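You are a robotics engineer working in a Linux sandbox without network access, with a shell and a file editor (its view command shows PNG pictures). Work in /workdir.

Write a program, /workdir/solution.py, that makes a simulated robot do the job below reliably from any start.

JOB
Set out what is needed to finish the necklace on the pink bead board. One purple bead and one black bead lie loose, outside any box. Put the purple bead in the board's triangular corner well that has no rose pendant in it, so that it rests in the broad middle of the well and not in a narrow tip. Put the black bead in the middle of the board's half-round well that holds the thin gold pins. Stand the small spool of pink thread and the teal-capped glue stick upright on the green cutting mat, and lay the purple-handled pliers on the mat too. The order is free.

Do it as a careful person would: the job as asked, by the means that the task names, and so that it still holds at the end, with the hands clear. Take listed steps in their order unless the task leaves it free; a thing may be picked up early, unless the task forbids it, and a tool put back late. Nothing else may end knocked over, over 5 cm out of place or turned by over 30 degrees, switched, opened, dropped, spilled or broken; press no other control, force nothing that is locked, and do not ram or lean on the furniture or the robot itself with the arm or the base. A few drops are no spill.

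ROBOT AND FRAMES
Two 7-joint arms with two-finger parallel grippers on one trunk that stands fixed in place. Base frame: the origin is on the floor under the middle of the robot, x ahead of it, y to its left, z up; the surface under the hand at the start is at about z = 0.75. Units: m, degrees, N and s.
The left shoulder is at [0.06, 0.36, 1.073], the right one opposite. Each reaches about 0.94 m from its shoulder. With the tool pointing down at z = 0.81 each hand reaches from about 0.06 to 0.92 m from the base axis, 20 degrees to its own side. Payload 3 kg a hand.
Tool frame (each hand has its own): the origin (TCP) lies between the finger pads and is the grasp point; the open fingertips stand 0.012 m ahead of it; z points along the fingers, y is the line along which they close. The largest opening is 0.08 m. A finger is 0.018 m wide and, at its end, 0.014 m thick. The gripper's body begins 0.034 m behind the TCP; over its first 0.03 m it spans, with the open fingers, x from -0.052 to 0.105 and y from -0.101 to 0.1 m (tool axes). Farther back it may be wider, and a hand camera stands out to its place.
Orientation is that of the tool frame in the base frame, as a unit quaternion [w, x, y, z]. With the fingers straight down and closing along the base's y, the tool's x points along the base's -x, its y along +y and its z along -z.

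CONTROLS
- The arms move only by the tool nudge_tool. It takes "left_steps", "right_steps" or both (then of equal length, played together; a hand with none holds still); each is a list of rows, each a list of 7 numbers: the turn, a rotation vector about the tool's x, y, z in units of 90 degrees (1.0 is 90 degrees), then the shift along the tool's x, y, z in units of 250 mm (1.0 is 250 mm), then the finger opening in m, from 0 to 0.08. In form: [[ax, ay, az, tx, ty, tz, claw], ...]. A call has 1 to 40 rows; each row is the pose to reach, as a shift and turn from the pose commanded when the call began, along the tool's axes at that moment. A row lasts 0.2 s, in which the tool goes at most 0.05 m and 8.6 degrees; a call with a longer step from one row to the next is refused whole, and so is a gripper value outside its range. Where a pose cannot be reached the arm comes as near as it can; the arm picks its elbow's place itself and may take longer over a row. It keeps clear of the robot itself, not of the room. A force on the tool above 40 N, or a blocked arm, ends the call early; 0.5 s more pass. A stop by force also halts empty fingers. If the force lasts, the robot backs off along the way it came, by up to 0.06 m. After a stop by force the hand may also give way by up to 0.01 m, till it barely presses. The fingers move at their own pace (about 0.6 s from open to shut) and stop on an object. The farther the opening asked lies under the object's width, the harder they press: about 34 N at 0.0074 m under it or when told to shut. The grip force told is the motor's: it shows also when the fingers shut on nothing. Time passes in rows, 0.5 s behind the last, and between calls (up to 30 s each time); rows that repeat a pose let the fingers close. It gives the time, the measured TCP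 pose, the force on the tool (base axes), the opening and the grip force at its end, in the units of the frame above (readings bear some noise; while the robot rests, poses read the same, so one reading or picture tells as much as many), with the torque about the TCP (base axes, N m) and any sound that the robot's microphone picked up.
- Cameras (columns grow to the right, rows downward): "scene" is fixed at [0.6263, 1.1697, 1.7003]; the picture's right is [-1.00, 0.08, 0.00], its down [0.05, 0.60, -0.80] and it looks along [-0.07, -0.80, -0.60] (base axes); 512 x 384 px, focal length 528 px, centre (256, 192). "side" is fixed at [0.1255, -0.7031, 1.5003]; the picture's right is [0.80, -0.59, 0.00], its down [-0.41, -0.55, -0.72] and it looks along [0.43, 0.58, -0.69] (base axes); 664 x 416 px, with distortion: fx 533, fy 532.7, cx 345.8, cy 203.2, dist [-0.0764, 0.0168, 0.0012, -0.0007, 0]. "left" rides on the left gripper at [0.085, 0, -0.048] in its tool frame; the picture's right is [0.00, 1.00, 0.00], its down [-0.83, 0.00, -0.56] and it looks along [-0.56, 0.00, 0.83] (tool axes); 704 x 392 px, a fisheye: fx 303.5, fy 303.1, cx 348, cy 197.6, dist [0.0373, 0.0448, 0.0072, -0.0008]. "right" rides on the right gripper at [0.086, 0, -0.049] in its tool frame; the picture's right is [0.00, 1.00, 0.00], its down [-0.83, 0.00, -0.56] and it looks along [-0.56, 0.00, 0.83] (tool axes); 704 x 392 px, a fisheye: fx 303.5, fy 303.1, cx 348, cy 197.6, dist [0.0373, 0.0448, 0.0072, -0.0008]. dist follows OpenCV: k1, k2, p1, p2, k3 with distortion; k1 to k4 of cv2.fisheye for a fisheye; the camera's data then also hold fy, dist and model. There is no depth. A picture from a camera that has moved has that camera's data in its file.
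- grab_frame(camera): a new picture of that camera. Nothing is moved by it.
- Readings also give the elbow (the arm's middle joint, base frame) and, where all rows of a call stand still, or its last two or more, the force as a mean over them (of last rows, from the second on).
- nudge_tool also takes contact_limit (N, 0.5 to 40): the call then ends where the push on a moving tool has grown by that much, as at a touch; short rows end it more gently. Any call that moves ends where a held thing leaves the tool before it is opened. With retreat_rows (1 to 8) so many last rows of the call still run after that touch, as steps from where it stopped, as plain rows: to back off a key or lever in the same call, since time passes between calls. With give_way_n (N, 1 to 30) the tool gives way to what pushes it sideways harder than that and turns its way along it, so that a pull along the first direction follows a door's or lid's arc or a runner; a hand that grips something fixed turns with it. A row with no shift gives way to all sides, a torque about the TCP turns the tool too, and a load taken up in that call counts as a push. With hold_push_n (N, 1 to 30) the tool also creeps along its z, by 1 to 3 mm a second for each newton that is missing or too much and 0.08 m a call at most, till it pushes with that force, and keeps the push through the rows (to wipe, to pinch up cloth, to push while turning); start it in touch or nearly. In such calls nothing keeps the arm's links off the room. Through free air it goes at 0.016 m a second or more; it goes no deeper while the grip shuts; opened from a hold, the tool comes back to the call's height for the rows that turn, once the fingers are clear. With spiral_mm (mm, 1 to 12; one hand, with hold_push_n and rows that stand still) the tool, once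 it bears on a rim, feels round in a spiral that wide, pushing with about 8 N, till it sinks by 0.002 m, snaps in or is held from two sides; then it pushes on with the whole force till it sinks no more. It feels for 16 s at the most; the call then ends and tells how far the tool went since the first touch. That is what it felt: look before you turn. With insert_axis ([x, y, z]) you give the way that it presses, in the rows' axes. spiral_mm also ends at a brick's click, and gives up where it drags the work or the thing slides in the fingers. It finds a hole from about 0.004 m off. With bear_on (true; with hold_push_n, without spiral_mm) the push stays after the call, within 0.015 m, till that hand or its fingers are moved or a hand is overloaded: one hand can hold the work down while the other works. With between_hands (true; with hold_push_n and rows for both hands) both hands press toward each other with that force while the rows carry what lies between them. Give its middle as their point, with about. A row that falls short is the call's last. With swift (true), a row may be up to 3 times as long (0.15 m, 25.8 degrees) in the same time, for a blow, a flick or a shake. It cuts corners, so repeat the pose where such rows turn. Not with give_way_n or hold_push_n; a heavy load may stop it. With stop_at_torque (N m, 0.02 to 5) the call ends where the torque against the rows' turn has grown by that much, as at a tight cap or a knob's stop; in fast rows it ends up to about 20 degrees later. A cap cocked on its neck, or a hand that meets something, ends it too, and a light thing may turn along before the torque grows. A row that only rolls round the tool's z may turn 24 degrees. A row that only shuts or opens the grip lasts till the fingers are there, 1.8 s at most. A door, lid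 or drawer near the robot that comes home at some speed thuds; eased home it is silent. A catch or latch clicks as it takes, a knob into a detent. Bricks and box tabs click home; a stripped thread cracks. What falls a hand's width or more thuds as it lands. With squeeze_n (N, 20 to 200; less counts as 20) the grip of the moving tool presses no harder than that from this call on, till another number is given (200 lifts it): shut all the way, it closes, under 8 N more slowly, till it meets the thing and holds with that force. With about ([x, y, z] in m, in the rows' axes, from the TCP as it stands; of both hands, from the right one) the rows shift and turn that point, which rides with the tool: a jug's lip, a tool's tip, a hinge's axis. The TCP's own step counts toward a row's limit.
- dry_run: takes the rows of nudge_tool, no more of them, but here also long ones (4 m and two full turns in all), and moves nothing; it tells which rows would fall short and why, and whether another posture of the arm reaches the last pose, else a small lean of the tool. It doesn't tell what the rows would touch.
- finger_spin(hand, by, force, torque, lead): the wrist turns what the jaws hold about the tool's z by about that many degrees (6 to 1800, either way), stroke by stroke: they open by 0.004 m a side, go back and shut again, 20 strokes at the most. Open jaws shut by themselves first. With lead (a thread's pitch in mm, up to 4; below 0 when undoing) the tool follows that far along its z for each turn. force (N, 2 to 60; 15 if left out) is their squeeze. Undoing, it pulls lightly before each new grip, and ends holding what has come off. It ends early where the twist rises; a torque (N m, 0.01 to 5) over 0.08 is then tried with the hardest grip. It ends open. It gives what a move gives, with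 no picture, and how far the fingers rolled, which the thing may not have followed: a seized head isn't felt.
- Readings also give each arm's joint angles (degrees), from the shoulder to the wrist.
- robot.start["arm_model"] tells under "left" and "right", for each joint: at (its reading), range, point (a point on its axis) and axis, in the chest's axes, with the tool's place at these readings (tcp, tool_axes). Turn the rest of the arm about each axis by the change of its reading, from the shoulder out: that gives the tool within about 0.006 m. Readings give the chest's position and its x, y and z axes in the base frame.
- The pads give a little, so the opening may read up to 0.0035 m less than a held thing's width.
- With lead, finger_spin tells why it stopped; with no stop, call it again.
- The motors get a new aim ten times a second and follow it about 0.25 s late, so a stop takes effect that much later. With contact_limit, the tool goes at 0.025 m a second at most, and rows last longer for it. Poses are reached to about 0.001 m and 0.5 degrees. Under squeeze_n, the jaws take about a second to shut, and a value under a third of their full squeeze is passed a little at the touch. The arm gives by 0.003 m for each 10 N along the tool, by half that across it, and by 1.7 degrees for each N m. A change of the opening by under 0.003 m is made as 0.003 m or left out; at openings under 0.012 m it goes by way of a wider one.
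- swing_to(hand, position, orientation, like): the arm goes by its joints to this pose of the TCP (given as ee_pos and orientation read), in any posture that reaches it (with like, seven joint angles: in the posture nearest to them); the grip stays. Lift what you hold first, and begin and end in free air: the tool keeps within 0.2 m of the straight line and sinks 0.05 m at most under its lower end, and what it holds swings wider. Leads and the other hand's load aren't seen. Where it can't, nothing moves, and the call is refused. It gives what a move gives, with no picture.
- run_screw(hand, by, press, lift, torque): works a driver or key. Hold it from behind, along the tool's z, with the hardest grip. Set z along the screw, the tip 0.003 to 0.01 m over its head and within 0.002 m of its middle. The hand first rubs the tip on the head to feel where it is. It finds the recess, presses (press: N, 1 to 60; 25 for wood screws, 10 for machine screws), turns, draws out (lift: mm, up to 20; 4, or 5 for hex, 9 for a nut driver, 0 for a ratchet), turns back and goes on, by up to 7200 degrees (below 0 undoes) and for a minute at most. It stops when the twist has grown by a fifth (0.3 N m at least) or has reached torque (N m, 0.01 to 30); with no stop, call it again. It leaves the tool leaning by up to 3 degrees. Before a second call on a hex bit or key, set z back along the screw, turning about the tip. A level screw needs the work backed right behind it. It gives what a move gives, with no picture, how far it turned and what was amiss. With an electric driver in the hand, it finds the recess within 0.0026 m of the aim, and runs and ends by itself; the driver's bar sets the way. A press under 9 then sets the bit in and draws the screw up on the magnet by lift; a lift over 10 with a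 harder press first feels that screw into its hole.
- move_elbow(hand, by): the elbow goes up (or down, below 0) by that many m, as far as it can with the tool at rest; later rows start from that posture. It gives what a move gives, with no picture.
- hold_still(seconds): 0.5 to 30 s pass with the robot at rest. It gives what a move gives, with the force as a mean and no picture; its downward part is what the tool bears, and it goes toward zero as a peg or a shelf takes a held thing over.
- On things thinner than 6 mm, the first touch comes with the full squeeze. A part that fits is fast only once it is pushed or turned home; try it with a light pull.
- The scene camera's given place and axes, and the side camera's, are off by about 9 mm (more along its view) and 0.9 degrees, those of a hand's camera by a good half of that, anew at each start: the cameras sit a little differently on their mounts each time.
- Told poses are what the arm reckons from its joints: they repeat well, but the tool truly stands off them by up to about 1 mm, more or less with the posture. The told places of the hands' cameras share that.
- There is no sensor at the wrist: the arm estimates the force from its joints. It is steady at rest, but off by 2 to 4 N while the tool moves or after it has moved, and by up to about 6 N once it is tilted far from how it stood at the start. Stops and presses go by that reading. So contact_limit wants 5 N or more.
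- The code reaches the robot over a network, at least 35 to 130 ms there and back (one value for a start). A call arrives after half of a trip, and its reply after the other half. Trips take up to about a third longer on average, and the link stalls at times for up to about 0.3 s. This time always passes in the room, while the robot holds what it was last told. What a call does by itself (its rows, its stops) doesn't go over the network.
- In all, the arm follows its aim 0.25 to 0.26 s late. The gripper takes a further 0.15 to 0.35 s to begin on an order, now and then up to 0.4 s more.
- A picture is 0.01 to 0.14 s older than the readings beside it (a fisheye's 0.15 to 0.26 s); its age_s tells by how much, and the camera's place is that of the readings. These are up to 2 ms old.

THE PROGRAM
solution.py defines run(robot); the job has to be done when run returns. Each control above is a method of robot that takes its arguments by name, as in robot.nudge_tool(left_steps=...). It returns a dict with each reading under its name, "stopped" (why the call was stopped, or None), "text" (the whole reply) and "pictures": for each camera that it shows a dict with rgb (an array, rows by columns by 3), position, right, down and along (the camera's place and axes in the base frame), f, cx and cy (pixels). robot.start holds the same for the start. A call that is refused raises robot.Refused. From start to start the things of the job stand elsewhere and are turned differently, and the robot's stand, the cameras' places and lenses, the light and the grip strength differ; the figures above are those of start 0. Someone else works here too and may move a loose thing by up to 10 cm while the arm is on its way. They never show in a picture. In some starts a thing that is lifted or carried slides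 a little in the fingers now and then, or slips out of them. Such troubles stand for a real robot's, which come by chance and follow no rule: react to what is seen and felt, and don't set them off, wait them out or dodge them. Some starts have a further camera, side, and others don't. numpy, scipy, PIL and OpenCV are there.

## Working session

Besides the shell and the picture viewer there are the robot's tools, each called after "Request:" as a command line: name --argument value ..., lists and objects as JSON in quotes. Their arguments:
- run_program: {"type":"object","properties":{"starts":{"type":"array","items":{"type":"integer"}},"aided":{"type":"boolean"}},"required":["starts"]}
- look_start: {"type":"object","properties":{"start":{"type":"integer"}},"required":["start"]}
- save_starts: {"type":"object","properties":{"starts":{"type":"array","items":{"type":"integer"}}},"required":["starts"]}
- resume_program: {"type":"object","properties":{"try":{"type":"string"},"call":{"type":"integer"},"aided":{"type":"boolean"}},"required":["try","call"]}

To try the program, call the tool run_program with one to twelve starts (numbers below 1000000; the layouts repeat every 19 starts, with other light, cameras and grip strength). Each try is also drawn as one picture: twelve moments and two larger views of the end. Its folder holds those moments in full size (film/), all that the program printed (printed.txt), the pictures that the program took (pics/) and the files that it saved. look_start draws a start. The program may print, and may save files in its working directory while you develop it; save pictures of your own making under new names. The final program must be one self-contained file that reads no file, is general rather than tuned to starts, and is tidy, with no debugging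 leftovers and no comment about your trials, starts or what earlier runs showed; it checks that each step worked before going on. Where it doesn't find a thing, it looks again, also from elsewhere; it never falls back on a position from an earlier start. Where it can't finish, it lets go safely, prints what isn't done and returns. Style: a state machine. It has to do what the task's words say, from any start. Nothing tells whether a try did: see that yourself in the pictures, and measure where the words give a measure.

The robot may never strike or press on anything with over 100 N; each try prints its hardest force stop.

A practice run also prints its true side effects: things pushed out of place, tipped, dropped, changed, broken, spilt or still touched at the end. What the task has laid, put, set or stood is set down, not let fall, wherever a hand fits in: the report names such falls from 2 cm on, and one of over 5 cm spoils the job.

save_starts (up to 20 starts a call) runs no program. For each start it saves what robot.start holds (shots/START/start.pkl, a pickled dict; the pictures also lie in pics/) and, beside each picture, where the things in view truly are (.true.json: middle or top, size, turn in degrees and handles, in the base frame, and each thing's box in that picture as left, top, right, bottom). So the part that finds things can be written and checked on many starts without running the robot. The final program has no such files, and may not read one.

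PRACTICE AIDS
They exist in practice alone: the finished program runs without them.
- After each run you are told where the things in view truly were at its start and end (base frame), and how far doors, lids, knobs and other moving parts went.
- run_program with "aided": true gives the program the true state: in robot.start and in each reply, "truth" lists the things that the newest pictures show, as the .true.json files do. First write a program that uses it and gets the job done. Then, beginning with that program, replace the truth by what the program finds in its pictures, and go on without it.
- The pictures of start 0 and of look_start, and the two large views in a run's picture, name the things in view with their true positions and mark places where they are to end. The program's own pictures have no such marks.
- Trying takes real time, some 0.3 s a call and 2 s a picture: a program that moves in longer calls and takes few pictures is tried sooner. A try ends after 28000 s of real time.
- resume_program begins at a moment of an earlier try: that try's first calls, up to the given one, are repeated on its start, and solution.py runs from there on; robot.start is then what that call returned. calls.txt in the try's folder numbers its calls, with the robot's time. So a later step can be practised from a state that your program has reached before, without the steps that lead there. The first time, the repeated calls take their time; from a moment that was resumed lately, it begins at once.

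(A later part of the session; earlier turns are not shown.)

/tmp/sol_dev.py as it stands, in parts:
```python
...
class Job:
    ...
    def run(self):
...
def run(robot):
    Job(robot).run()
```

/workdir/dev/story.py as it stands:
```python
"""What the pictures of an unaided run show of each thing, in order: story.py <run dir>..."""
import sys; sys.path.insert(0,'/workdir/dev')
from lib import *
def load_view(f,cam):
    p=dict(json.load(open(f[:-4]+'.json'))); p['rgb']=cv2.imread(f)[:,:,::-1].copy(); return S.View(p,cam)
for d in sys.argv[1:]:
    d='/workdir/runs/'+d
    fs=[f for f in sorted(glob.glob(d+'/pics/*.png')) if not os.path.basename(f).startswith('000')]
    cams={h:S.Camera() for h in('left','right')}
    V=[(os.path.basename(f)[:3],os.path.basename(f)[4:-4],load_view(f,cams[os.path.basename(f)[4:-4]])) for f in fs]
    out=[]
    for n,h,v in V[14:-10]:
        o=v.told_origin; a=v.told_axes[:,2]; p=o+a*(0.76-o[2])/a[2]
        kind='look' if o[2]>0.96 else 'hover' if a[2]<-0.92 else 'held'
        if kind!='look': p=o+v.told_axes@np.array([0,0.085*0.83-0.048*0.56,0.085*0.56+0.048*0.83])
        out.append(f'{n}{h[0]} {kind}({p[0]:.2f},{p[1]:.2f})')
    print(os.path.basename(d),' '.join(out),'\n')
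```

Request:
run_program --starts '[1026,1027,1028,1029,1030,1031]'

```text
start 1026: the program ran to its end; ended at 446 s after 241 calls; force stops 0; side effects: none; picture: runs/024_start1026/film.png
truly, at the start (base frame, m): 8 mm purple pearl bead middle [0.353, -0.181, 0.754], turned -4.0 degrees; bead board corner well top [0.644, -0.042, 0.755], turned -90.0 degrees; 8 mm black pearl bead middle [0.698, -0.267, 0.754], turned -129.0 degrees; bead board pin well top [0.713, 0.042, 0.755], turned -90.0 degrees; thread spool middle [0.296, 0.18, 0.771], turned 97.0 degrees; cutting mat middle [0.768, 0.05, 0.751], turned -90.0 degrees; glue stick middle [0.46, 0.25, 0.79], turned -90.0 degrees; pliers middle [0.37, -0.068, 0.758], turned 119.0 degrees; glue stick cap middle [0.46, 0.25, 0.831], turned -90.0 degrees; rose pendant middle [0.63, 0.115, 0.769], turned -90.0 degrees; beading line spool middle [0.721, 0.266, 0.773], turned -90.0 degrees; 4 mm silver ring lid middle [0.769, 0.223, 0.767], turned to -0.0 degrees (shut 0.0, open 105.0); 4 mm gold ring lid middle [0.769, 0.191, 0.767], turned to -0.0 degrees (shut 0.0, open 105.0); 5 mm silver ring lid middle [0.79, 0.224, 0.767], turned to -0.0 degrees (shut 0.0, open 105.0); 5 mm gold ring lid middle [0.79, 0.19, 0.767], turned to -0.0 degrees (shut 0.0, open 105.0); 6 mm silver ring lid middle [0.809, 0.224, 0.767], turned to -0.0 degrees (shut 0.0, open 105.0)
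truly, at the end (base frame, m): bead board corner well top [0.644, -0.042, 0.755], turned -90.0 degrees; bead board pin well top [0.713, 0.042, 0.755], turned -90.0 degrees; thread spool middle [0.571, 0.079, 0.774], turned 83.0 degrees; cutting mat middle [0.768, 0.05, 0.751], turned -90.0 degrees; glue stick middle [0.581, 0.231, 0.793], turned -92.0 degrees; pliers middle [0.619, -0.145, 0.761], turned 120.0 degrees; microfibre cloth middle [0.658, 0.583, 0.753], its own corners [[0.553, 0.681, 0.754], [0.558, 0.484, 0.753], [0.756, 0.488, 0.753], [0.752, 0.685, 0.754]], 100% lying open; teaspoon middle [0.64, -0.55, 0.757], turned -5.0 degrees; kitchen scale tare button middle [0.609, -0.796, 0.769], slid to -0.0 (shut 0.0, open 0.002); glue stick cap middle [0.581, 0.231, 0.834], turned -92.0 degrees; gift box middle [0.64, 0.75, 0.764], turned -84.0 degrees; ruler middle [0.7, -0.48, 0.751], turned 2.0 degrees
truly, parts that move: 4 mm silver ring lid turns from 0 (shut) to 105 (open) degrees: -0 at the start, -0 to -0 on the way, -0 at the end; 4 mm gold ring lid turns from 0 (shut) to 105 (open) degrees: -0 at the start, -0 to -0 on the way, -0 at the end; 5 mm silver ring lid turns from 0 (shut) to 105 (open) degrees: -0 at the start, -0 to -0 on the way, -0 at the end; 5 mm gold ring lid turns from 0 (shut) to 105 (open) degrees: -0 at the start, -0 to -0 on the way, -0 at the end; 6 mm silver ring lid turns from 0 (shut) to 105 (open) degrees: -0 at the start, -0 to -0 on the way, -0 at the end; bead organiser lid turns from 0 (shut) to 110 (open) degrees: -0 at the start, -0 to -0 on the way, -0 at the end; kitchen scale tare button slides from 0 (shut) to 2 (open) mm: -0 at the start, -0 to -0 on the way, -0 at the end; 6 mm gold ring lid turns from 0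 (shut) to 105 (open) degrees: -0 at the start, -0 to -0 on the way, -0 at the end

start 1027: the program ran to its end; ended at 412 s after 221 calls; force stops 0; side effects: none; picture: runs/024_start1027/film.png
truly, at the start (base frame, m): 8 mm purple pearl bead middle [0.47, 0.159, 0.754], turned -85.0 degrees; bead board corner well top [0.694, 0.008, 0.755], turned -90.0 degrees; 8 mm black pearl bead middle [0.4, -0.039, 0.754], turned -33.0 degrees; bead board pin well top [0.763, 0.093, 0.755], turned -90.0 degrees; thread spool middle [0.448, 0.066, 0.771], turned 145.0 degrees; cutting mat middle [0.818, 0.1, 0.751], turned -90.0 degrees; glue stick middle [0.51, 0.3, 0.79], turned -90.0 degrees; pliers middle [0.383, -0.237, 0.758], turned 124.0 degrees; glue stick cap middle [0.51, 0.3, 0.831], turned -90.0 degrees; bead organiser lid middle [0.86, -0.167, 0.777], turned to -0.0 degrees (shut 0.0, open 110.0); bead organiser box middle [0.86, -0.168, 0.764], turned -89.0 degrees; rose pendant middle [0.68, 0.166, 0.769], turned -90.0 degrees; bead design board middle [0.816, 0.093, 0.759], turned -90.0 degrees; ruler middle [0.75, -0.43, 0.751], turned 2.0 degrees; tray of white pearls middle [0.843, 0.075, 0.761], turned -99.0 degrees; beading line spool middle [0.771, 0.316, 0.773], turned -90.0 degrees
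truly, at the end (base frame, m): bead board corner well top [0.694, 0.008, 0.755], turned -90.0 degrees; bead board pin well top [0.763, 0.093, 0.755], turned -90.0 degrees; thread spool middle [0.619, 0.12, 0.774], turned 144.0 degrees; cutting mat middle [0.818, 0.1, 0.751], turned -90.0 degrees; glue stick middle [0.63, 0.329, 0.793], turned -90.0 degrees; pliers middle [0.702, -0.129, 0.761], turned 30.0 degrees; glue stick cap middle [0.63, 0.329, 0.834], turned -90.0 degrees; teaspoon middle [0.69, -0.5, 0.757], turned -5.0 degrees; microfibre cloth middle [0.708, 0.633, 0.753], its own corners [[0.603, 0.731, 0.754], [0.607, 0.534, 0.753], [0.806, 0.538, 0.753], [0.801, 0.735, 0.754]], 100% lying open
truly, parts that move: bead organiser lid turns from 0 (shut) to 110 (open) degrees: -0 at the start, -0 to -0 on the way, -0 at the end; 4 mm gold ring lid turns from 0 (shut) to 105 (open) degrees: -0 at the start, -0 to -0 on the way, -0 at the end; kitchen scale tare button slides from 0 (shut) to 2 (open) mm: -0 at the start, -0 to -0 on the way, -0 at the end; 5 mm gold ring lid turns from 0 (shut) to 105 (open) degrees: -0 at the start, -0 to -0 on the way, -0 at the end; 4 mm silver ring lid turns from 0 (shut) to 105 (open) degrees: -0 at the start, -0 to -0 on the way, -0 at the end; 6 mm gold ring lid turns from 0 (shut) to 105 (open) degrees: -0 at the start, -0 to -0 on the way, -0 at the end; 5 mm silver ring lid turns from 0 (shut) to 105 (open) degrees: -0 at the start, -0 to -0 on the way, -0 at the end; 6 mm silver ring lid turns from 0 (shut) to 105 (open) degrees: -0 at the start, -0 to -0 on the way, -0 at the end

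start 1028: the program ran to its end; ended at 407 s after 191 calls; force stops 0; side effects: none; picture: runs/024_start1028/film.png
truly, at the start (base frame, m): 8 mm purple pearl bead middle [0.374, -0.001, 0.754], turned -60.0 degrees; bead board corner well top [0.644, -0.042, 0.755], turned -90.0 degrees; 8 mm black pearl bead middle [0.449, -0.071, 0.754], turned -33.0 degrees; bead board pin well top [0.713, 0.042, 0.755], turned -90.0 degrees; thread spool middle [0.418, -0.006, 0.771], turned -89.0 degrees; cutting mat middle [0.768, 0.05, 0.751], turned -90.0 degrees; glue stick middle [0.46, 0.25, 0.79], turned -90.0 degrees; pliers middle [0.39, -0.309, 0.758], turned -76.0 degrees; glue stick cap middle [0.46, 0.25, 0.831], turned -90.0 degrees; rose pendant middle [0.63, 0.115, 0.769], turned -90.0 degrees; bead organiser lid middle [0.81, -0.217, 0.777], turned to -0.0 degrees (shut 0.0, open 110.0); bead organiser box middle [0.81, -0.218, 0.764], turned -89.0 degrees; beading line spool middle [0.721, 0.266, 0.773], turned -90.0 degrees; 4 mm gold ring lid middle [0.769, 0.191, 0.767], turned to -0.0 degrees (shut 0.0, open 105.0); 4 mm silver ring lid middle [0.769, 0.223, 0.767], turned to -0.0 degrees (shut 0.0, open 105.0); ruler middle [0.7, -0.48, 0.751], turned 2.0 degrees
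truly, at the end (base frame, m): bead board corner well top [0.644, -0.042, 0.755], turned -90.0 degrees; bead board pin well top [0.713, 0.042, 0.755], turned -90.0 degrees; thread spool middle [0.57, 0.079, 0.774], turned -90.0 degrees; cutting mat middle [0.768, 0.05, 0.751], turned -90.0 degrees; glue stick middle [0.58, 0.23, 0.793], turned -90.0 degrees; pliers middle [0.657, -0.178, 0.761], turned 31.0 degrees; teaspoon middle [0.64, -0.55, 0.757], turned -5.0 degrees; microfibre cloth middle [0.658, 0.583, 0.753], its own corners [[0.553, 0.681, 0.754], [0.558, 0.484, 0.753], [0.756, 0.488, 0.753], [0.752, 0.685, 0.754]], 100% lying open; kitchen scale tare button middle [0.609, -0.796, 0.769], slid to -0.0 (shut 0.0, open 0.002); glue stick cap middle [0.58, 0.23, 0.834], turned -90.0 degrees; gift box middle [0.64, 0.75, 0.764], turned -84.0 degrees; ruler middle [0.7, -0.48, 0.751], turned 2.0 degrees
truly, parts that move: bead organiser lid turns from 0 (shut) to 110 (open) degrees: -0 at the start, -0 to -0 on the way, -0 at the end; 4 mm gold ring lid turns from 0 (shut) to 105 (open) degrees: -0 at the start, -0 to -0 on the way, -0 at the end; 4 mm silver ring lid turns from 0 (shut) to 105 (open) degrees: -0 at the start, -0 to -0 on the way, -0 at the end; kitchen scale tare button slides from 0 (shut) to 2 (open) mm: -0 at the start, -0 to -0 on the way, -0 at the end; 5 mm gold ring lid turns from 0 (shut) to 105 (open) degrees: -0 at the start, -0 to -0 on the way, -0 at the end; 6 mm gold ring lid turns from 0 (shut) to 105 (open) degrees: -0 at the start, -0 to -0 on the way, -0 at the end; 5 mm silver ring lid turns from 0 (shut) to 105 (open) degrees: -0 at the start, -0 to -0 on the way, -0 at the end; 6 mm silver ring lid turns from 0 (shut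) to 105 (open) degrees: -0 at the start, -0 to -0 on the way, -0 at the end

start 1029: the program ran to its end; ended at 317 s after 175 calls; force stops 0; side effects: none; picture: runs/024_start1029/film.png
truly, at the start (base frame, m): bead board corner well top [0.694, -0.042, 0.755], turned -90.0 degrees; bead board pin well top [0.763, 0.042, 0.755], turned -90.0 degrees; thread spool middle [0.567, 0.057, 0.771], turned 4.0 degrees; cutting mat middle [0.818, 0.05, 0.751], turned -90.0 degrees; glue stick middle [0.51, 0.25, 0.79], turned -90.0 degrees; pliers middle [0.713, -0.356, 0.758], turned 80.0 degrees; glue stick cap middle [0.51, 0.25, 0.831], turned -90.0 degrees; rose pendant middle [0.68, 0.115, 0.769], turned -90.0 degrees; beading line spool middle [0.771, 0.266, 0.773], turned -90.0 degrees; 4 mm silver ring lid middle [0.819, 0.223, 0.767], turned to -0.0 degrees (shut 0.0, open 105.0); 4 mm gold ring lid middle [0.819, 0.191, 0.767], turned to -0.0 degrees (shut 0.0, open 105.0); ruler middle [0.75, -0.48, 0.751], turned 2.0 degrees; 5 mm gold ring lid middle [0.84, 0.19, 0.767], turned to -0.0 degrees (shut 0.0, open 105.0)
truly, at the end (base frame, m): bead board corner well top [0.694, -0.042, 0.755], turned -90.0 degrees; bead board pin well top [0.763, 0.042, 0.755], turned -90.0 degrees; thread spool middle [0.62, 0.08, 0.774], turned 4.0 degrees; cutting mat middle [0.818, 0.05, 0.751], turned -90.0 degrees; glue stick middle [0.63, 0.28, 0.793], turned -90.0 degrees; pliers middle [0.668, -0.146, 0.761], turned 120.0 degrees; glue stick cap middle [0.63, 0.28, 0.834], turned -90.0 degrees; teaspoon middle [0.69, -0.55, 0.757], turned -5.0 degrees; microfibre cloth middle [0.708, 0.583, 0.753], its own corners [[0.603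, 0.681, 0.754], [0.608, 0.484, 0.753], [0.806, 0.488, 0.753], [0.802, 0.685, 0.754]], 100% lying open
truly, parts that move: 4 mm silver ring lid turns from 0 (shut) to 105 (open) degrees: -0 at the start, -0 to -0 on the way, -0 at the end; 4 mm gold ring lid turns from 0 (shut) to 105 (open) degrees: -0 at the start, -0 to -0 on the way, -0 at the end; 5 mm gold ring lid turns from 0 (shut) to 105 (open) degrees: -0 at the start, -0 to -0 on the way, -0 at the end; bead organiser lid turns from 0 (shut) to 110 (open) degrees: -0 at the start, -0 to -0 on the way, -0 at the end; 6 mm gold ring lid turns from 0 (shut) to 105 (open) degrees: -0 at the start, -0 to -0 on the way, -0 at the end; 5 mm silver ring lid turns from 0 (shut) to 105 (open) degrees: -0 at the start, -0 to -0 on the way, -0 at the end; 6 mm silver ring lid turns from 0 (shut) to 105 (open) degrees: -0 at the start, -0 to -0 on the way, -0 at the end; 7 mm gold ring lid turns from 0 (shut) to 105 (open) degrees: -0 at the start, -0 to -0 on the way, -0 at the end

start 1030: the program ran to its end; ended at 332 s after 180 calls; force stops 0; side effects: none; picture: runs/024_start1030/film.png
truly, at the start (base frame, m): 8 mm purple pearl bead middle [0.444, -0.183, 0.754], turned -90.0 degrees; bead board corner well top [0.744, 0.008, 0.755], turned -90.0 degrees; 8 mm black pearl bead middle [0.49, -0.035, 0.754], turned 99.0 degrees; bead board pin well top [0.813, 0.092, 0.755], turned -90.0 degrees; thread spool middle [0.624, 0.081, 0.771], turned 102.0 degrees; cutting mat middle [0.868, 0.1, 0.751], turned -90.0 degrees; glue stick middle [0.56, 0.3, 0.79], turned -90.0 degrees; pliers middle [0.664, -0.289, 0.758], turned -157.0 degrees; glue stick cap middle [0.56, 0.3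, 0.831], turned -90.0 degrees; rose pendant middle [0.73, 0.165, 0.769], turned -90.0 degrees; beading line spool middle [0.821, 0.316, 0.773], turned -90.0 degrees; 4 mm gold ring lid middle [0.869, 0.241, 0.767], turned to -0.0 degrees (shut 0.0, open 105.0); 4 mm silver ring lid middle [0.869, 0.273, 0.767], turned to -0.0 degrees (shut 0.0, open 105.0); 5 mm silver ring lid middle [0.89, 0.274, 0.767], turned to -0.0 degrees (shut 0.0, open 105.0); bead design board middle [0.866, 0.093, 0.759], turned -90.0 degrees; 7 mm gold ring lid middle [0.929, 0.24, 0.767], turned to -0.0 degrees (shut 0.0, open 105.0)
truly, at the end (base frame, m): bead board corner well top [0.744, 0.008, 0.755], turned -90.0 degrees; bead board pin well top [0.813, 0.093, 0.755], turned -90.0 degrees; thread spool middle [0.67, 0.079, 0.774], turned 117.0 degrees; cutting mat middle [0.868, 0.1, 0.751], turned -90.0 degrees; glue stick middle [0.681, 0.32, 0.793], turned -90.0 degrees; pliers middle [0.729, -0.108, 0.761], turned 135.0 degrees; glue stick cap middle [0.681, 0.32, 0.834], turned -90.0 degrees
truly, parts that move: 4 mm gold ring lid turns from 0 (shut) to 105 (open) degrees: -0 at the start, -0 to -0 on the way, -0 at the end; 4 mm silver ring lid turns from 0 (shut) to 105 (open) degrees: -0 at the start, -0 to -0 on the way, -0 at the end; 5 mm silver ring lid turns from 0 (shut) to 105 (open) degrees: -0 at the start, -0 to -0 on the way, -0 at the end; 7 mm gold ring lid turns from 0 (shut) to 105 (open) degrees: -0 at the start, -0 to -0 on the way, -0 at the end; bead organiser lid turns from 0 (shut) to 110 (open) degrees: -0 at the start, -0 to -0 on the way, -0 at the end; kitchen scale tare button slides from 0 (shut) to 2 (open) mm: -0 at the start, -0 to -0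 on the way, -0 at the end; 5 mm gold ring lid turns from 0 (shut) to 105 (open) degrees: -0 at the start, -0 to -0 on the way, -0 at the end; 6 mm gold ring lid turns from 0 (shut) to 105 (open) degrees: -0 at the start, -0 to -0 on the way, -0 at the end

start 1031: the program ran to its end; ended at 434 s after 220 calls; force stops 0; side effects: none; picture: runs/024_start1031/film.png
truly, at the start (base frame, m): 8 mm purple pearl bead middle [0.336, -0.068, 0.754], turned -112.0 degrees; bead board corner well top [0.644, 0.008, 0.755], turned -90.0 degrees; 8 mm black pearl bead middle [0.503, -0.327, 0.754], turned -48.0 degrees; bead board pin well top [0.713, 0.092, 0.755], turned -90.0 degrees; thread spool middle [0.364, 0.156, 0.771], turned 66.0 degrees; cutting mat middle [0.768, 0.1, 0.751], turned -90.0 degrees; glue stick middle [0.46, 0.3, 0.79], turned -90.0 degrees; pliers middle [0.34, -0.262, 0.758], turned 30.0 degrees; glue stick cap middle [0.46, 0.3, 0.831], turned -90.0 degrees; beading line spool middle [0.721, 0.316, 0.773], turned -90.0 degrees; rose pendant middle [0.63, 0.165, 0.769], turned -90.0 degrees; 4 mm silver ring lid middle [0.769, 0.273, 0.767], turned to -0.0 degrees (shut 0.0, open 105.0); 4 mm gold ring lid middle [0.769, 0.241, 0.767], turned to -0.0 degrees (shut 0.0, open 105.0); 5 mm silver ring lid middle [0.79, 0.274, 0.767], turned to -0.0 degrees (shut 0.0, open 105.0); 5 mm gold ring lid middle [0.79, 0.24, 0.767], turned to -0.0 degrees (shut 0.0, open 105.0); 6 mm silver ring lid middle [0.809, 0.274, 0.767], turned to -0.0 degrees (shut 0.0, open 105.0)
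truly, at the end (base frame, m): bead board corner well top [0.644, 0.008, 0.755], turned -90.0 degrees; bead board pin well top [0.713, 0.093, 0.755], turned -90.0 degrees; thread spool middle [0.569, 0.14, 0.774], turned 66.0 degrees; cutting mat middle [0.768, 0.1, 0.751], turned -90.0 degrees; glue stick middle [0.581, 0.329, 0.793], turned -90.0 degrees; pliers middle [0.653, -0.128, 0.761], turned 30.0 degrees; glue stick cap middle [0.581, 0.329, 0.834], turned -90.0 degrees; kitchen scale tare button middle [0.609, -0.746, 0.769], slid to -0.0 (shut 0.0, open 0.002); teaspoon middle [0.64, -0.5, 0.757], turned -5.0 degrees; microfibre cloth middle [0.658, 0.633, 0.753], its own corners [[0.553, 0.731, 0.754], [0.558, 0.534, 0.753], [0.756, 0.538, 0.753], [0.752, 0.735, 0.754]], 100% lying open; ruler middle [0.7, -0.43, 0.751], turned 2.0 degrees; kitchen scale middle [0.7, -0.7, 0.759], turned -96.0 degrees
truly, parts that move: 4 mm silver ring lid turns from 0 (shut) to 105 (open) degrees: -0 at the start, -0 to -0 on the way, -0 at the end; 4 mm gold ring lid turns from 0 (shut) to 105 (open) degrees: -0 at the start, -0 to -0 on the way, -0 at the end; 5 mm silver ring lid turns from 0 (shut) to 105 (open) degrees: -0 at the start, -0 to -0 on the way, -0 at the end; 5 mm gold ring lid turns from 0 (shut) to 105 (open) degrees: -0 at the start, -0 to -0 on the way, -0 at the end; 6 mm silver ring lid turns from 0 (shut) to 105 (open) degrees: -0 at the start, -0 to -0 on the way, -0 at the end; bead organiser lid turns from 0 (shut) to 110 (open) degrees: -0 at the start, -0 to -0 on the way, -0 at the end; kitchen scale tare button slides from 0 (shut) to 2 (open) mm: -0 at the start, -0 to -0 on the way, -0 at the end; 6 mm gold ring lid turns from 0 (shut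) to 105 (open) degrees: -0 at the start, -0 to -0 on the way, -0 at the end
```

```bash
cd /workdir && md5sum solution.py dev/final_v2.py; for d in runs/024_*; do echo "== $d"; cat $d/printed.txt; done; python dev/wells.py 024
```

```text
422df2c360ba714c2c233f9537d8eb96  solution.py
422df2c360ba714c2c233f9537d8eb96  dev/final_v2.py
== runs/024_start1026
== runs/024_start1027
== runs/024_start1028
== runs/024_start1029
== runs/024_start1030
== runs/024_start1031
start1026 corner [0.645, -0.044] off [0.8, -1.8] pins [0.713, 0.041] off [4.0, -0.8]
start1027 corner [0.696, 0.008] off [-0.2, -2.3] pins [0.764, 0.094] off [1.0, -0.6]
start1028 corner [0.645, -0.044] off [-0.3, -2.0] pins [0.714, 0.042] off [-1.6, 0.5]
start1029 corner [0.694, -0.042] off [-0.3, -0.4] pins [0.763, 0.043] off [-1.4, -3.8]
start1030 corner [0.744, 0.005] off [-0.0, 1.1] pins [0.813, 0.091] off [4.0, 1.1]
start1031 corner [0.645, 0.007] off [-0.2, 0.9] pins [0.713, 0.092] off [1.8, 0.1]
```

```bash
cd /workdir && python dev/story.py 024_start1026 024_start1027 024_start1031 2>&1 | head -200
```

```text
024_start1026 040l look(0.47,0.24) 042l look(0.47,0.25) 046l look(0.46,0.25) 055l held(0.46,0.25) 065l look(0.47,0.25) 067l look(0.47,0.24) 071l look(0.46,0.25) 080l held(0.46,0.25) 082l held(0.58,0.23) 092l look(0.59,0.22) 094l look(0.59,0.23) 096l look(0.38,-0.10) 099l look(0.38,-0.10) 102l hover(0.36,-0.07) 115l look(0.44,-0.09) 117l look(0.44,-0.09) 121l hover(0.42,-0.09) 140r look(0.63,-0.18) 143r look(0.63,-0.18) 145r look(0.30,0.18) 148r look(0.30,0.18) 152r hover(0.30,0.18) 171r look(0.57,0.08) 173r look(0.58,0.08) 175r look(0.35,-0.18) 177r look(0.35,-0.18) 181r hover(0.35,-0.18) 197r look(0.65,-0.04) 200r look(0.65,-0.04) 202r look(0.70,-0.27) 204r look(0.70,-0.27) 207r hover(0.70,-0.27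) 224r look(0.45,-0.32) 226r look(0.45,-0.32) 228r look(0.45,-0.32) 230r look(0.45,-0.32) 233r hover(0.45,-0.32) 251l look(0.71,0.04) 253l look(0.71,0.04) 

024_start1027 040l look(0.52,0.29) 042l look(0.52,0.30) 046l look(0.52,0.30) 055l held(0.51,0.30) 065l look(0.52,0.30) 067l look(0.52,0.29) 071l look(0.52,0.30) 080l held(0.51,0.30) 082l held(0.63,0.33) 092l look(0.64,0.34) 094l look(0.64,0.32) 098r look(0.39,-0.27) 100r look(0.40,-0.27) 104r hover(0.37,-0.24) 117r look(0.51,-0.19) 119r look(0.51,-0.19) 121r look(0.49,-0.23) 123r look(0.49,-0.23) 127r hover(0.49,-0.20) 147r look(0.67,-0.14) 149r look(0.67,-0.14) 151r look(0.45,0.07) 154r look(0.45,0.07) 157r hover(0.45,0.07) 175l look(0.62,0.12) 179l look(0.62,0.12) 181l look(0.47,0.16) 183l look(0.47,0.16) 186l hover(0.47,0.16) 202l look(0.70,0.01) 204l look(0.70,0.01) 206l look(0.40,-0.04) 208l look(0.40,-0.04) 212l hover(0.40,-0.04) 229l look(0.76,0.09) 231l look(0.76,0.09) 

024_start1031 040l look(0.47,0.29) 042l look(0.47,0.30) 046l look(0.46,0.30) 055l held(0.46,0.30) 057l held(0.58,0.33) 068l look(0.59,0.34) 070l look(0.59,0.32) 073l look(0.31,-0.28) 075l look(0.31,-0.28) 080l hover(0.34,-0.26) 087l look(0.30,-0.27) 091l look(0.30,-0.27) 095l look(0.31,-0.33) 099l look(0.31,-0.33) 104l hover(0.36,-0.33) 118r look(0.41,-0.29) 122r look(0.41,-0.29) 124r look(0.36,-0.30) 126r look(0.36,-0.31) 129r hover(0.39,-0.29) 147r look(0.62,-0.14) 150r look(0.62,-0.14) 152r look(0.37,0.16) 154r look(0.37,0.16) 157r hover(0.36,0.15) 174r look(0.57,0.14) 176r look(0.58,0.14) 178r look(0.34,-0.07) 181r look(0.34,-0.07) 184r hover(0.34,-0.07) 200r look(0.65,0.01) 202r look(0.65,0.01) 205r look(0.51,-0.33) 207r look(0.51,-0.33) 210r hover(0.50,-0.33) 229l look(0.71,0.09) 231l look(0.71,0.09) 
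```

View /workdir/view/t.png

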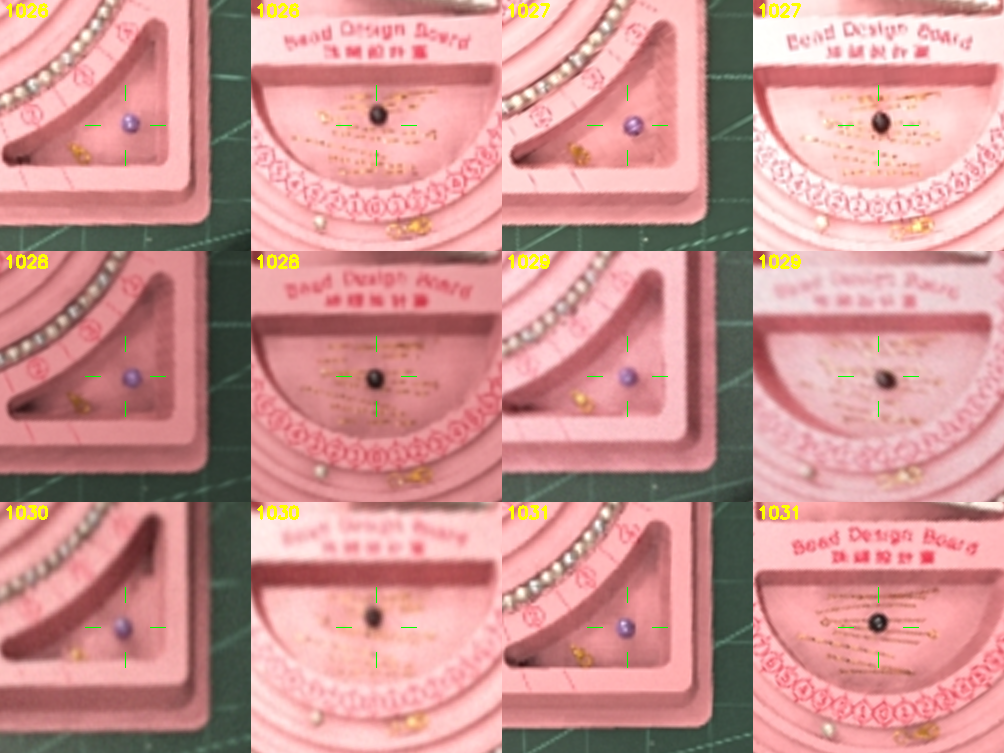

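```bash
cd /workdir && ls runs/024_start1026 runs/024_start1027 | head -40; cat dev/story.py; for s in 1026 1027 1031; do echo "=== $s"; ls runs/024_start$s/pics | tr '\n' ' '; echo; done
```

```text
runs/024_start1026:
calls.txt
film
film.png
pics
printed.txt
solution.py

runs/024_start1027:
calls.txt
film
film.png
pics
printed.txt
solution.py
"""What the pictures of an unaided run show of each thing, in order: story.py <run dir>..."""
import sys; sys.path.insert(0,'/workdir/dev')
from lib import *
def load_view(f,cam):
    p=dict(json.load(open(f[:-4]+'.json'))); p['rgb']=cv2.imread(f)[:,:,::-1].copy(); return S.View(p,cam)
for d in sys.argv[1:]:
    d='/workdir/runs/'+d
    fs=[f for f in sorted(glob.glob(d+'/pics/*.png')) if not os.path.basename(f).startswith('000')]
    cams={h:S.Camera() for h in('left','right')}
    V=[(os.path.basename(f)[:3],os.path.basename(f)[4:-4],load_view(f,cams[os.path.basename(f)[4:-4]])) for f in fs]
    out=[]
    for n,h,v in V[14:-10]:
        o=v.told_origin; a=v.told_axes[:,2]; p=o+a*(0.76-o[2])/a[2]
        kind='look' if o[2]>0.96 else 'hover' if a[2]<-0.92 else 'held'
        if kind!='look': p=o+v.told_axes@np.array([0,0.085*0.83-0.048*0.56,0.085*0.56+0.048*0.83])
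        out.append(f'{n}{h[0]} {kind}({p[0]:.2f},{p[1]:.2f})')
    print(os.path.basename(d),' '.join(out),'\n')
=== 1026
000_left.json 000_left.png 000_right.json 000_right.png 000_scene.json 000_scene.png 000_side.json 000_side.png 004_right.json 004_right.png 006_right.json 006_right.png 009_right.json 009_right.png 011_right.json 011_right.png 014_right.json 014_right.png 016_right.json 016_right.png 020_left.json 020_left.png 022_left.json 022_left.png 025_left.json 025_left.png 027_left.json 027_left.png 030_left.json 030_left.png 032_left.json 032_left.png 035_left.json 035_left.png 037_left.json 037_left.png 040_left.json 040_left.png 042_left.json 042_left.png 046_left.json 046_left.png 055_left.json 055_left.png 065_left.json 065_left.png 067_left.json 067_left.png 071_left.json 071_left.png 080_left.json 080_left.png 082_left.json 082_left.png 092_left.json 092_left.png 094_left.json 094_left.png 096_left.json 096_left.png 099_left.json 099_left.png 102_left.json 102_left.png 115_left.json 115_left.png 117_left.json 117_left.png 121_left.json 121_left.png 140_right.json 140_right.png 143_right.json 143_right.png 145_right.json 145_right.png 148_right.json 148_right.png 152_right.json 152_right.png 171_right.json 171_right.png 173_right.json 173_right.png 175_right.json 175_right.png 177_right.json 177_right.png 181_right.json 181_right.png 197_right.json 197_right.png 200_right.json 200_right.png 202_right.json 202_right.png 204_right.json 204_right.png 207_right.json 207_right.png 224_right.json 224_right.png 226_right.json 226_right.png 228_right.json 228_right.png 230_right.json 230_right.png 233_right.json 233_right.png 251_left.json 251_left.png 253_left.json 253_left.png 255_left.json 255_left.png 258_left.json 258_left.png 260_left.json 260_left.png 262_left.json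 262_left.png 264_left.json 264_left.png 266_left.json 266_left.png 269_right.json 269_right.png 273_right.json 273_right.png 276_left.json 276_left.png 278_left.json 278_left.png 
=== 1027
000_left.json 000_left.png 000_right.json 000_right.png 000_scene.json 000_scene.png 000_side.json 000_side.png 004_right.json 004_right.png 006_right.json 006_right.png 009_right.json 009_right.png 011_right.json 011_right.png 014_right.json 014_right.png 016_right.json 016_right.png 020_left.json 020_left.png 022_left.json 022_left.png 025_left.json 025_left.png 027_left.json 027_left.png 030_left.json 030_left.png 032_left.json 032_left.png 035_left.json 035_left.png 037_left.json 037_left.png 040_left.json 040_left.png 042_left.json 042_left.png 046_left.json 046_left.png 055_left.json 055_left.png 065_left.json 065_left.png 067_left.json 067_left.png 071_left.json 071_left.png 080_left.json 080_left.png 082_left.json 082_left.png 092_left.json 092_left.png 094_left.json 094_left.png 098_right.json 098_right.png 100_right.json 100_right.png 104_right.json 104_right.png 117_right.json 117_right.png 119_right.json 119_right.png 121_right.json 121_right.png 123_right.json 123_right.png 127_right.json 127_right.png 147_right.json 147_right.png 149_right.json 149_right.png 151_right.json 151_right.png 154_right.json 154_right.png 157_right.json 157_right.png 175_left.json 175_left.png 179_left.json 179_left.png 181_left.json 181_left.png 183_left.json 183_left.png 186_left.json 186_left.png 202_left.json 202_left.png 204_left.json 204_left.png 206_left.json 206_left.png 208_left.json 208_left.png 212_left.json 212_left.png 229_left.json 229_left.png 231_left.json 231_left.png 234_left.json 234_left.png 236_left.json 236_left.png 238_left.json 238_left.png 240_left.json 240_left.png 242_left.json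 242_left.png 244_left.json 244_left.png 248_right.json 248_right.png 250_right.json 250_right.png 253_left.json 253_left.png 256_left.json 256_left.png 
=== 1031
000_left.json 000_left.png 000_right.json 000_right.png 000_scene.json 000_scene.png 000_side.json 000_side.png 004_right.json 004_right.png 006_right.json 006_right.png 009_right.json 009_right.png 011_right.json 011_right.png 014_right.json 014_right.png 016_right.json 016_right.png 020_left.json 020_left.png 022_left.json 022_left.png 025_left.json 025_left.png 027_left.json 027_left.png 030_left.json 030_left.png 032_left.json 032_left.png 035_left.json 035_left.png 037_left.json 037_left.png 040_left.json 040_left.png 042_left.json 042_left.png 046_left.json 046_left.png 055_left.json 055_left.png 057_left.json 057_left.png 068_left.json 068_left.png 070_left.json 070_left.png 073_left.json 073_left.png 075_left.json 075_left.png 080_left.json 080_left.png 087_left.json 087_left.png 091_left.json 091_left.png 095_left.json 095_left.png 099_left.json 099_left.png 104_left.json 104_left.png 118_right.json 118_right.png 122_right.json 122_right.png 124_right.json 124_right.png 126_right.json 126_right.png 129_right.json 129_right.png 147_right.json 147_right.png 150_right.json 150_right.png 152_right.json 152_right.png 154_right.json 154_right.png 157_right.json 157_right.png 174_right.json 174_right.png 176_right.json 176_right.png 178_right.json 178_right.png 181_right.json 181_right.png 184_right.json 184_right.png 200_right.json 200_right.png 202_right.json 202_right.png 205_right.json 205_right.png 207_right.json 207_right.png 210_right.json 210_right.png 229_left.json 229_left.png 231_left.json 231_left.png 233_left.json 233_left.png 235_left.json 235_left.png 237_left.json 237_left.png 240_left.json 240_left.png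 242_left.json 242_left.png 244_left.json 244_left.png 247_right.json 247_right.png 250_right.json 250_right.png 254_left.json 254_left.png 256_left.json 256_left.png 
```

```bash
cd /workdir && cat > dev/sheet_last.py <<'E'
import cv2, numpy as np, sys
def sheet(run, names, out, cols=3):
    ims=[]
    for n in names:
        im=cv2.imread(f'/workdir/runs/{run}/pics/{n}.png')
        im=cv2.resize(im,(528,294))
        cv2.putText(im,f'{run[-4:]} {n}',(4,16),0,0.55,(0,255,255),2)
        ims.append(im)
    while len(ims)%cols: ims.append(np.zeros_like(ims[0]))
    cv2.imwrite(out,np.vstack([np.hstack(ims[i:i+cols]) for i in range(0,len(ims),cols)]))
sheet('024_start1026',['040_left','046_left','055_left','065_left','071_left','080_left','099_left','102_left','115_left','121_left','207_right','224_right'],'/workdir/view/a.png')
sheet('024_start1027',['040_left','046_left','055_left','065_left','071_left','080_left','100_right','104_right','117_right','123_right','127_right','147_right'],'/workdir/view/b.png')
sheet('024_start1031',['073_left','075_left','080_left','087_left','091_left','095_left','099_left','104_left','118_right','124_right','129_right','147_right'],'/workdir/view/c.png')
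E
python dev/sheet_last.py; for s in 1026 1027 1031; do echo "=== $s"; sed -n '46,128p' runs/024_start$s/calls.txt | cut -c1-170; done
```

```text
=== 1026
46 97.4 s nudge_tool
47 99.0 s nudge_tool
48 100.6 s nudge_tool
49 102.6 s nudge_tool
50 104.0 s nudge_tool
51 106.1 s nudge_tool
52 106.2 s grab_frame
53 109.2 s nudge_tool
54 109.2 s grab_frame
55 110.2 s dry_run
56 112.4 s nudge_tool
57 112.5 s grab_frame
58 114.5 s nudge_tool
59 118.4 s nudge_tool
60 119.8 s nudge_tool
61 121.1 s nudge_tool
62 124.1 s nudge_tool
63 125.5 s nudge_tool
64 125.5 s grab_frame
65 128.7 s nudge_tool
66 128.8 s grab_frame
67 129.6 s nudge_tool
68 131.0 s nudge_tool
69 133.1 s nudge_tool
70 134.6 s nudge_tool
71 136.6 s nudge_tool
72 138.2 s nudge_tool
73 140.3 s nudge_tool
74 140.4 s grab_frame
75 143.4 s nudge_tool
76 143.4 s grab_frame
77 146.9 s nudge_tool
78 146.9 s grab_frame
79 150.0 s nudge_tool
80 150.0 s grab_frame
81 150.8 s dry_run
82 153.2 s nudge_tool
83 153.3 s grab_frame
84 155.7 s nudge_tool
85 158.6 s nudge_tool
86 159.9 s nudge_tool
87 161.3 s nudge_tool
88 163.3 s nudge_tool
89 164.7 s nudge_tool
90 166.8 s nudge_tool
91 168.4 s nudge_tool
92 170.2 s nudge_tool
93 172.2 s nudge_tool
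94 172.2 s grab_frame
95 175.2 s nudge_tool
96 175.2 s grab_frame
97 176.0 s dry_run
98 178.8 s nudge_tool
99 178.9 s grab_frame
100 180.8 s nudge_tool
101 183.7 s nudge_tool
102 185.1 s nudge_tool
103 186.4 s nudge_tool
104 188.6 s nudge_tool
105 189.9 s nudge_tool
106 194.3 s nudge_tool
107 195.1 s nudge_tool
108 196.4 s nudge_tool
109 198.6 s nudge_tool
110 200.2 s nudge_tool
111 202.1 s nudge_tool
112 204.1 s nudge_tool
113 208.9 s nudge_tool
114 212.2 s nudge_tool
115 212.3 s grab_frame
116 213.7 s nudge_tool
117 216.6 s nudge_tool
118 216.7 s grab_frame
119 220.7 s nudge_tool
120 220.7 s grab_frame
121 223.7 s nudge_tool
122 223.7 s grab_frame
123 229.1 s nudge_tool
124 229.1 s dry_run
125 233.9 s nudge_tool
126 233.9 s grab_frame
127 235.8 s nudge_tool
128 239.3 s nudge_tool
=== 1027
46 96.0 s nudge_tool
47 97.6 s nudge_tool
48 99.3 s nudge_tool
49 101.3 s nudge_tool
50 102.8 s nudge_tool
51 104.8 s nudge_tool
52 104.9 s grab_frame
53 108.0 s nudge_tool
54 108.1 s grab_frame
55 109.1 s dry_run
56 111.5 s nudge_tool
57 111.6 s grab_frame
58 114.2 s nudge_tool
59 118.2 s nudge_tool
60 119.6 s nudge_tool
61 121.1 s nudge_tool
62 124.3 s nudge_tool
63 125.8 s nudge_tool
64 125.9 s grab_frame
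65 129.2 s nudge_tool
66 129.3 s grab_frame
67 130.2 s nudge_tool
68 131.7 s nudge_tool
69 134.4 s nudge_tool
70 136.1 s nudge_tool
71 138.3 s nudge_tool
72 140.0 s nudge_tool
73 142.2 s nudge_tool
74 142.4 s grab_frame
75 145.4 s nudge_tool
76 145.6 s grab_frame
77 148.9 s nudge_tool
78 151.5 s nudge_tool
79 151.7 s grab_frame
80 154.7 s nudge_tool
81 154.8 s grab_frame
82 155.7 s dry_run
83 159.8 s nudge_tool
84 159.9 s grab_frame
85 161.9 s nudge_tool
86 164.9 s nudge_tool
87 166.1 s nudge_tool
88 167.6 s nudge_tool
89 169.6 s nudge_tool
90 171.1 s nudge_tool
91 174.6 s nudge_tool
92 176.2 s nudge_tool
93 178.1 s nudge_tool
94 180.6 s nudge_tool
95 180.7 s grab_frame
96 183.8 s nudge_tool
97 183.9 s grab_frame
98 185.8 s nudge_tool
99 186.0 s grab_frame
100 189.0 s nudge_tool
101 189.2 s grab_frame
102 190.1 s dry_run
103 192.7 s nudge_tool
104 192.8 s grab_frame
105 194.8 s nudge_tool
106 197.8 s nudge_tool
107 199.2 s nudge_tool
108 200.7 s nudge_tool
109 202.9 s nudge_tool
110 204.4 s nudge_tool
111 209.2 s nudge_tool
112 210.1 s nudge_tool
113 211.5 s nudge_tool
114 213.6 s nudge_tool
115 215.2 s nudge_tool
116 216.9 s nudge_tool
117 218.6 s nudge_tool
118 220.7 s nudge_tool
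119 222.7 s nudge_tool
120 224.8 s nudge_tool
121 224.9 s grab_frame
122 228.0 s nudge_tool
123 228.1 s grab_frame
124 232.0 s nudge_tool
125 232.2 s grab_frame
126 235.2 s nudge_tool
127 235.3 s grab_frame
128 236.3 s dry_run
=== 1031
46 93.2 s grab_frame
47 94.0 s nudge_tool
48 95.4 s nudge_tool
49 97.8 s nudge_tool
50 99.4 s nudge_tool
51 101.3 s nudge_tool
52 102.9 s nudge_tool
53 105.0 s nudge_tool
54 105.1 s grab_frame
55 108.1 s nudge_tool
56 108.1 s grab_frame
57 112.9 s nudge_tool
58 113.0 s grab_frame
59 115.9 s nudge_tool
60 116.0 s grab_frame
61 121.7 s nudge_tool
62 121.8 s dry_run
63 127.1 s nudge_tool
64 127.2 s grab_frame
65 129.6 s nudge_tool
66 132.6 s nudge_tool
67 134.3 s nudge_tool
68 137.7 s nudge_tool
69 137.8 s grab_frame
70 142.8 s nudge_tool
71 147.7 s nudge_tool
72 147.8 s grab_frame
73 155.6 s nudge_tool
74 160.7 s nudge_tool
75 160.8 s grab_frame
76 165.9 s nudge_tool
77 171.1 s nudge_tool
78 171.4 s grab_frame
79 180.9 s nudge_tool
80 181.0 s dry_run
81 186.7 s nudge_tool
82 186.8 s grab_frame
83 189.4 s nudge_tool
84 192.4 s nudge_tool
85 193.7 s nudge_tool
86 195.1 s nudge_tool
87 197.1 s nudge_tool
88 198.4 s nudge_tool
89 200.7 s nudge_tool
90 202.3 s nudge_tool
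91 204.0 s nudge_tool
92 209.2 s nudge_tool
93 211.7 s nudge_tool
94 211.8 s grab_frame
95 213.2 s nudge_tool
96 216.1 s nudge_tool
97 216.2 s grab_frame
98 218.0 s nudge_tool
99 218.1 s grab_frame
100 221.0 s nudge_tool
101 221.1 s grab_frame
102 221.8 s dry_run
103 224.6 s nudge_tool
104 224.7 s grab_frame
105 226.6 s nudge_tool
106 229.4 s nudge_tool
107 230.8 s nudge_tool
108 232.1 s nudge_tool
109 234.1 s nudge_tool
110 235.4 s nudge_tool
111 238.6 s nudge_tool
112 242.1 s nudge_tool
113 242.9 s nudge_tool
114 244.2 s nudge_tool
115 246.6 s nudge_tool
116 248.1 s nudge_tool
117 250.1 s nudge_tool
118 252.0 s nudge_tool
119 253.9 s nudge_tool
120 254.0 s grab_frame
121 257.0 s nudge_tool
122 257.0 s grab_frame
123 260.3 s nudge_tool
124 260.4 s grab_frame
125 263.4 s nudge_tool
126 263.4 s grab_frame
127 264.2 s dry_run
128 267.0 s nudge_tool
```

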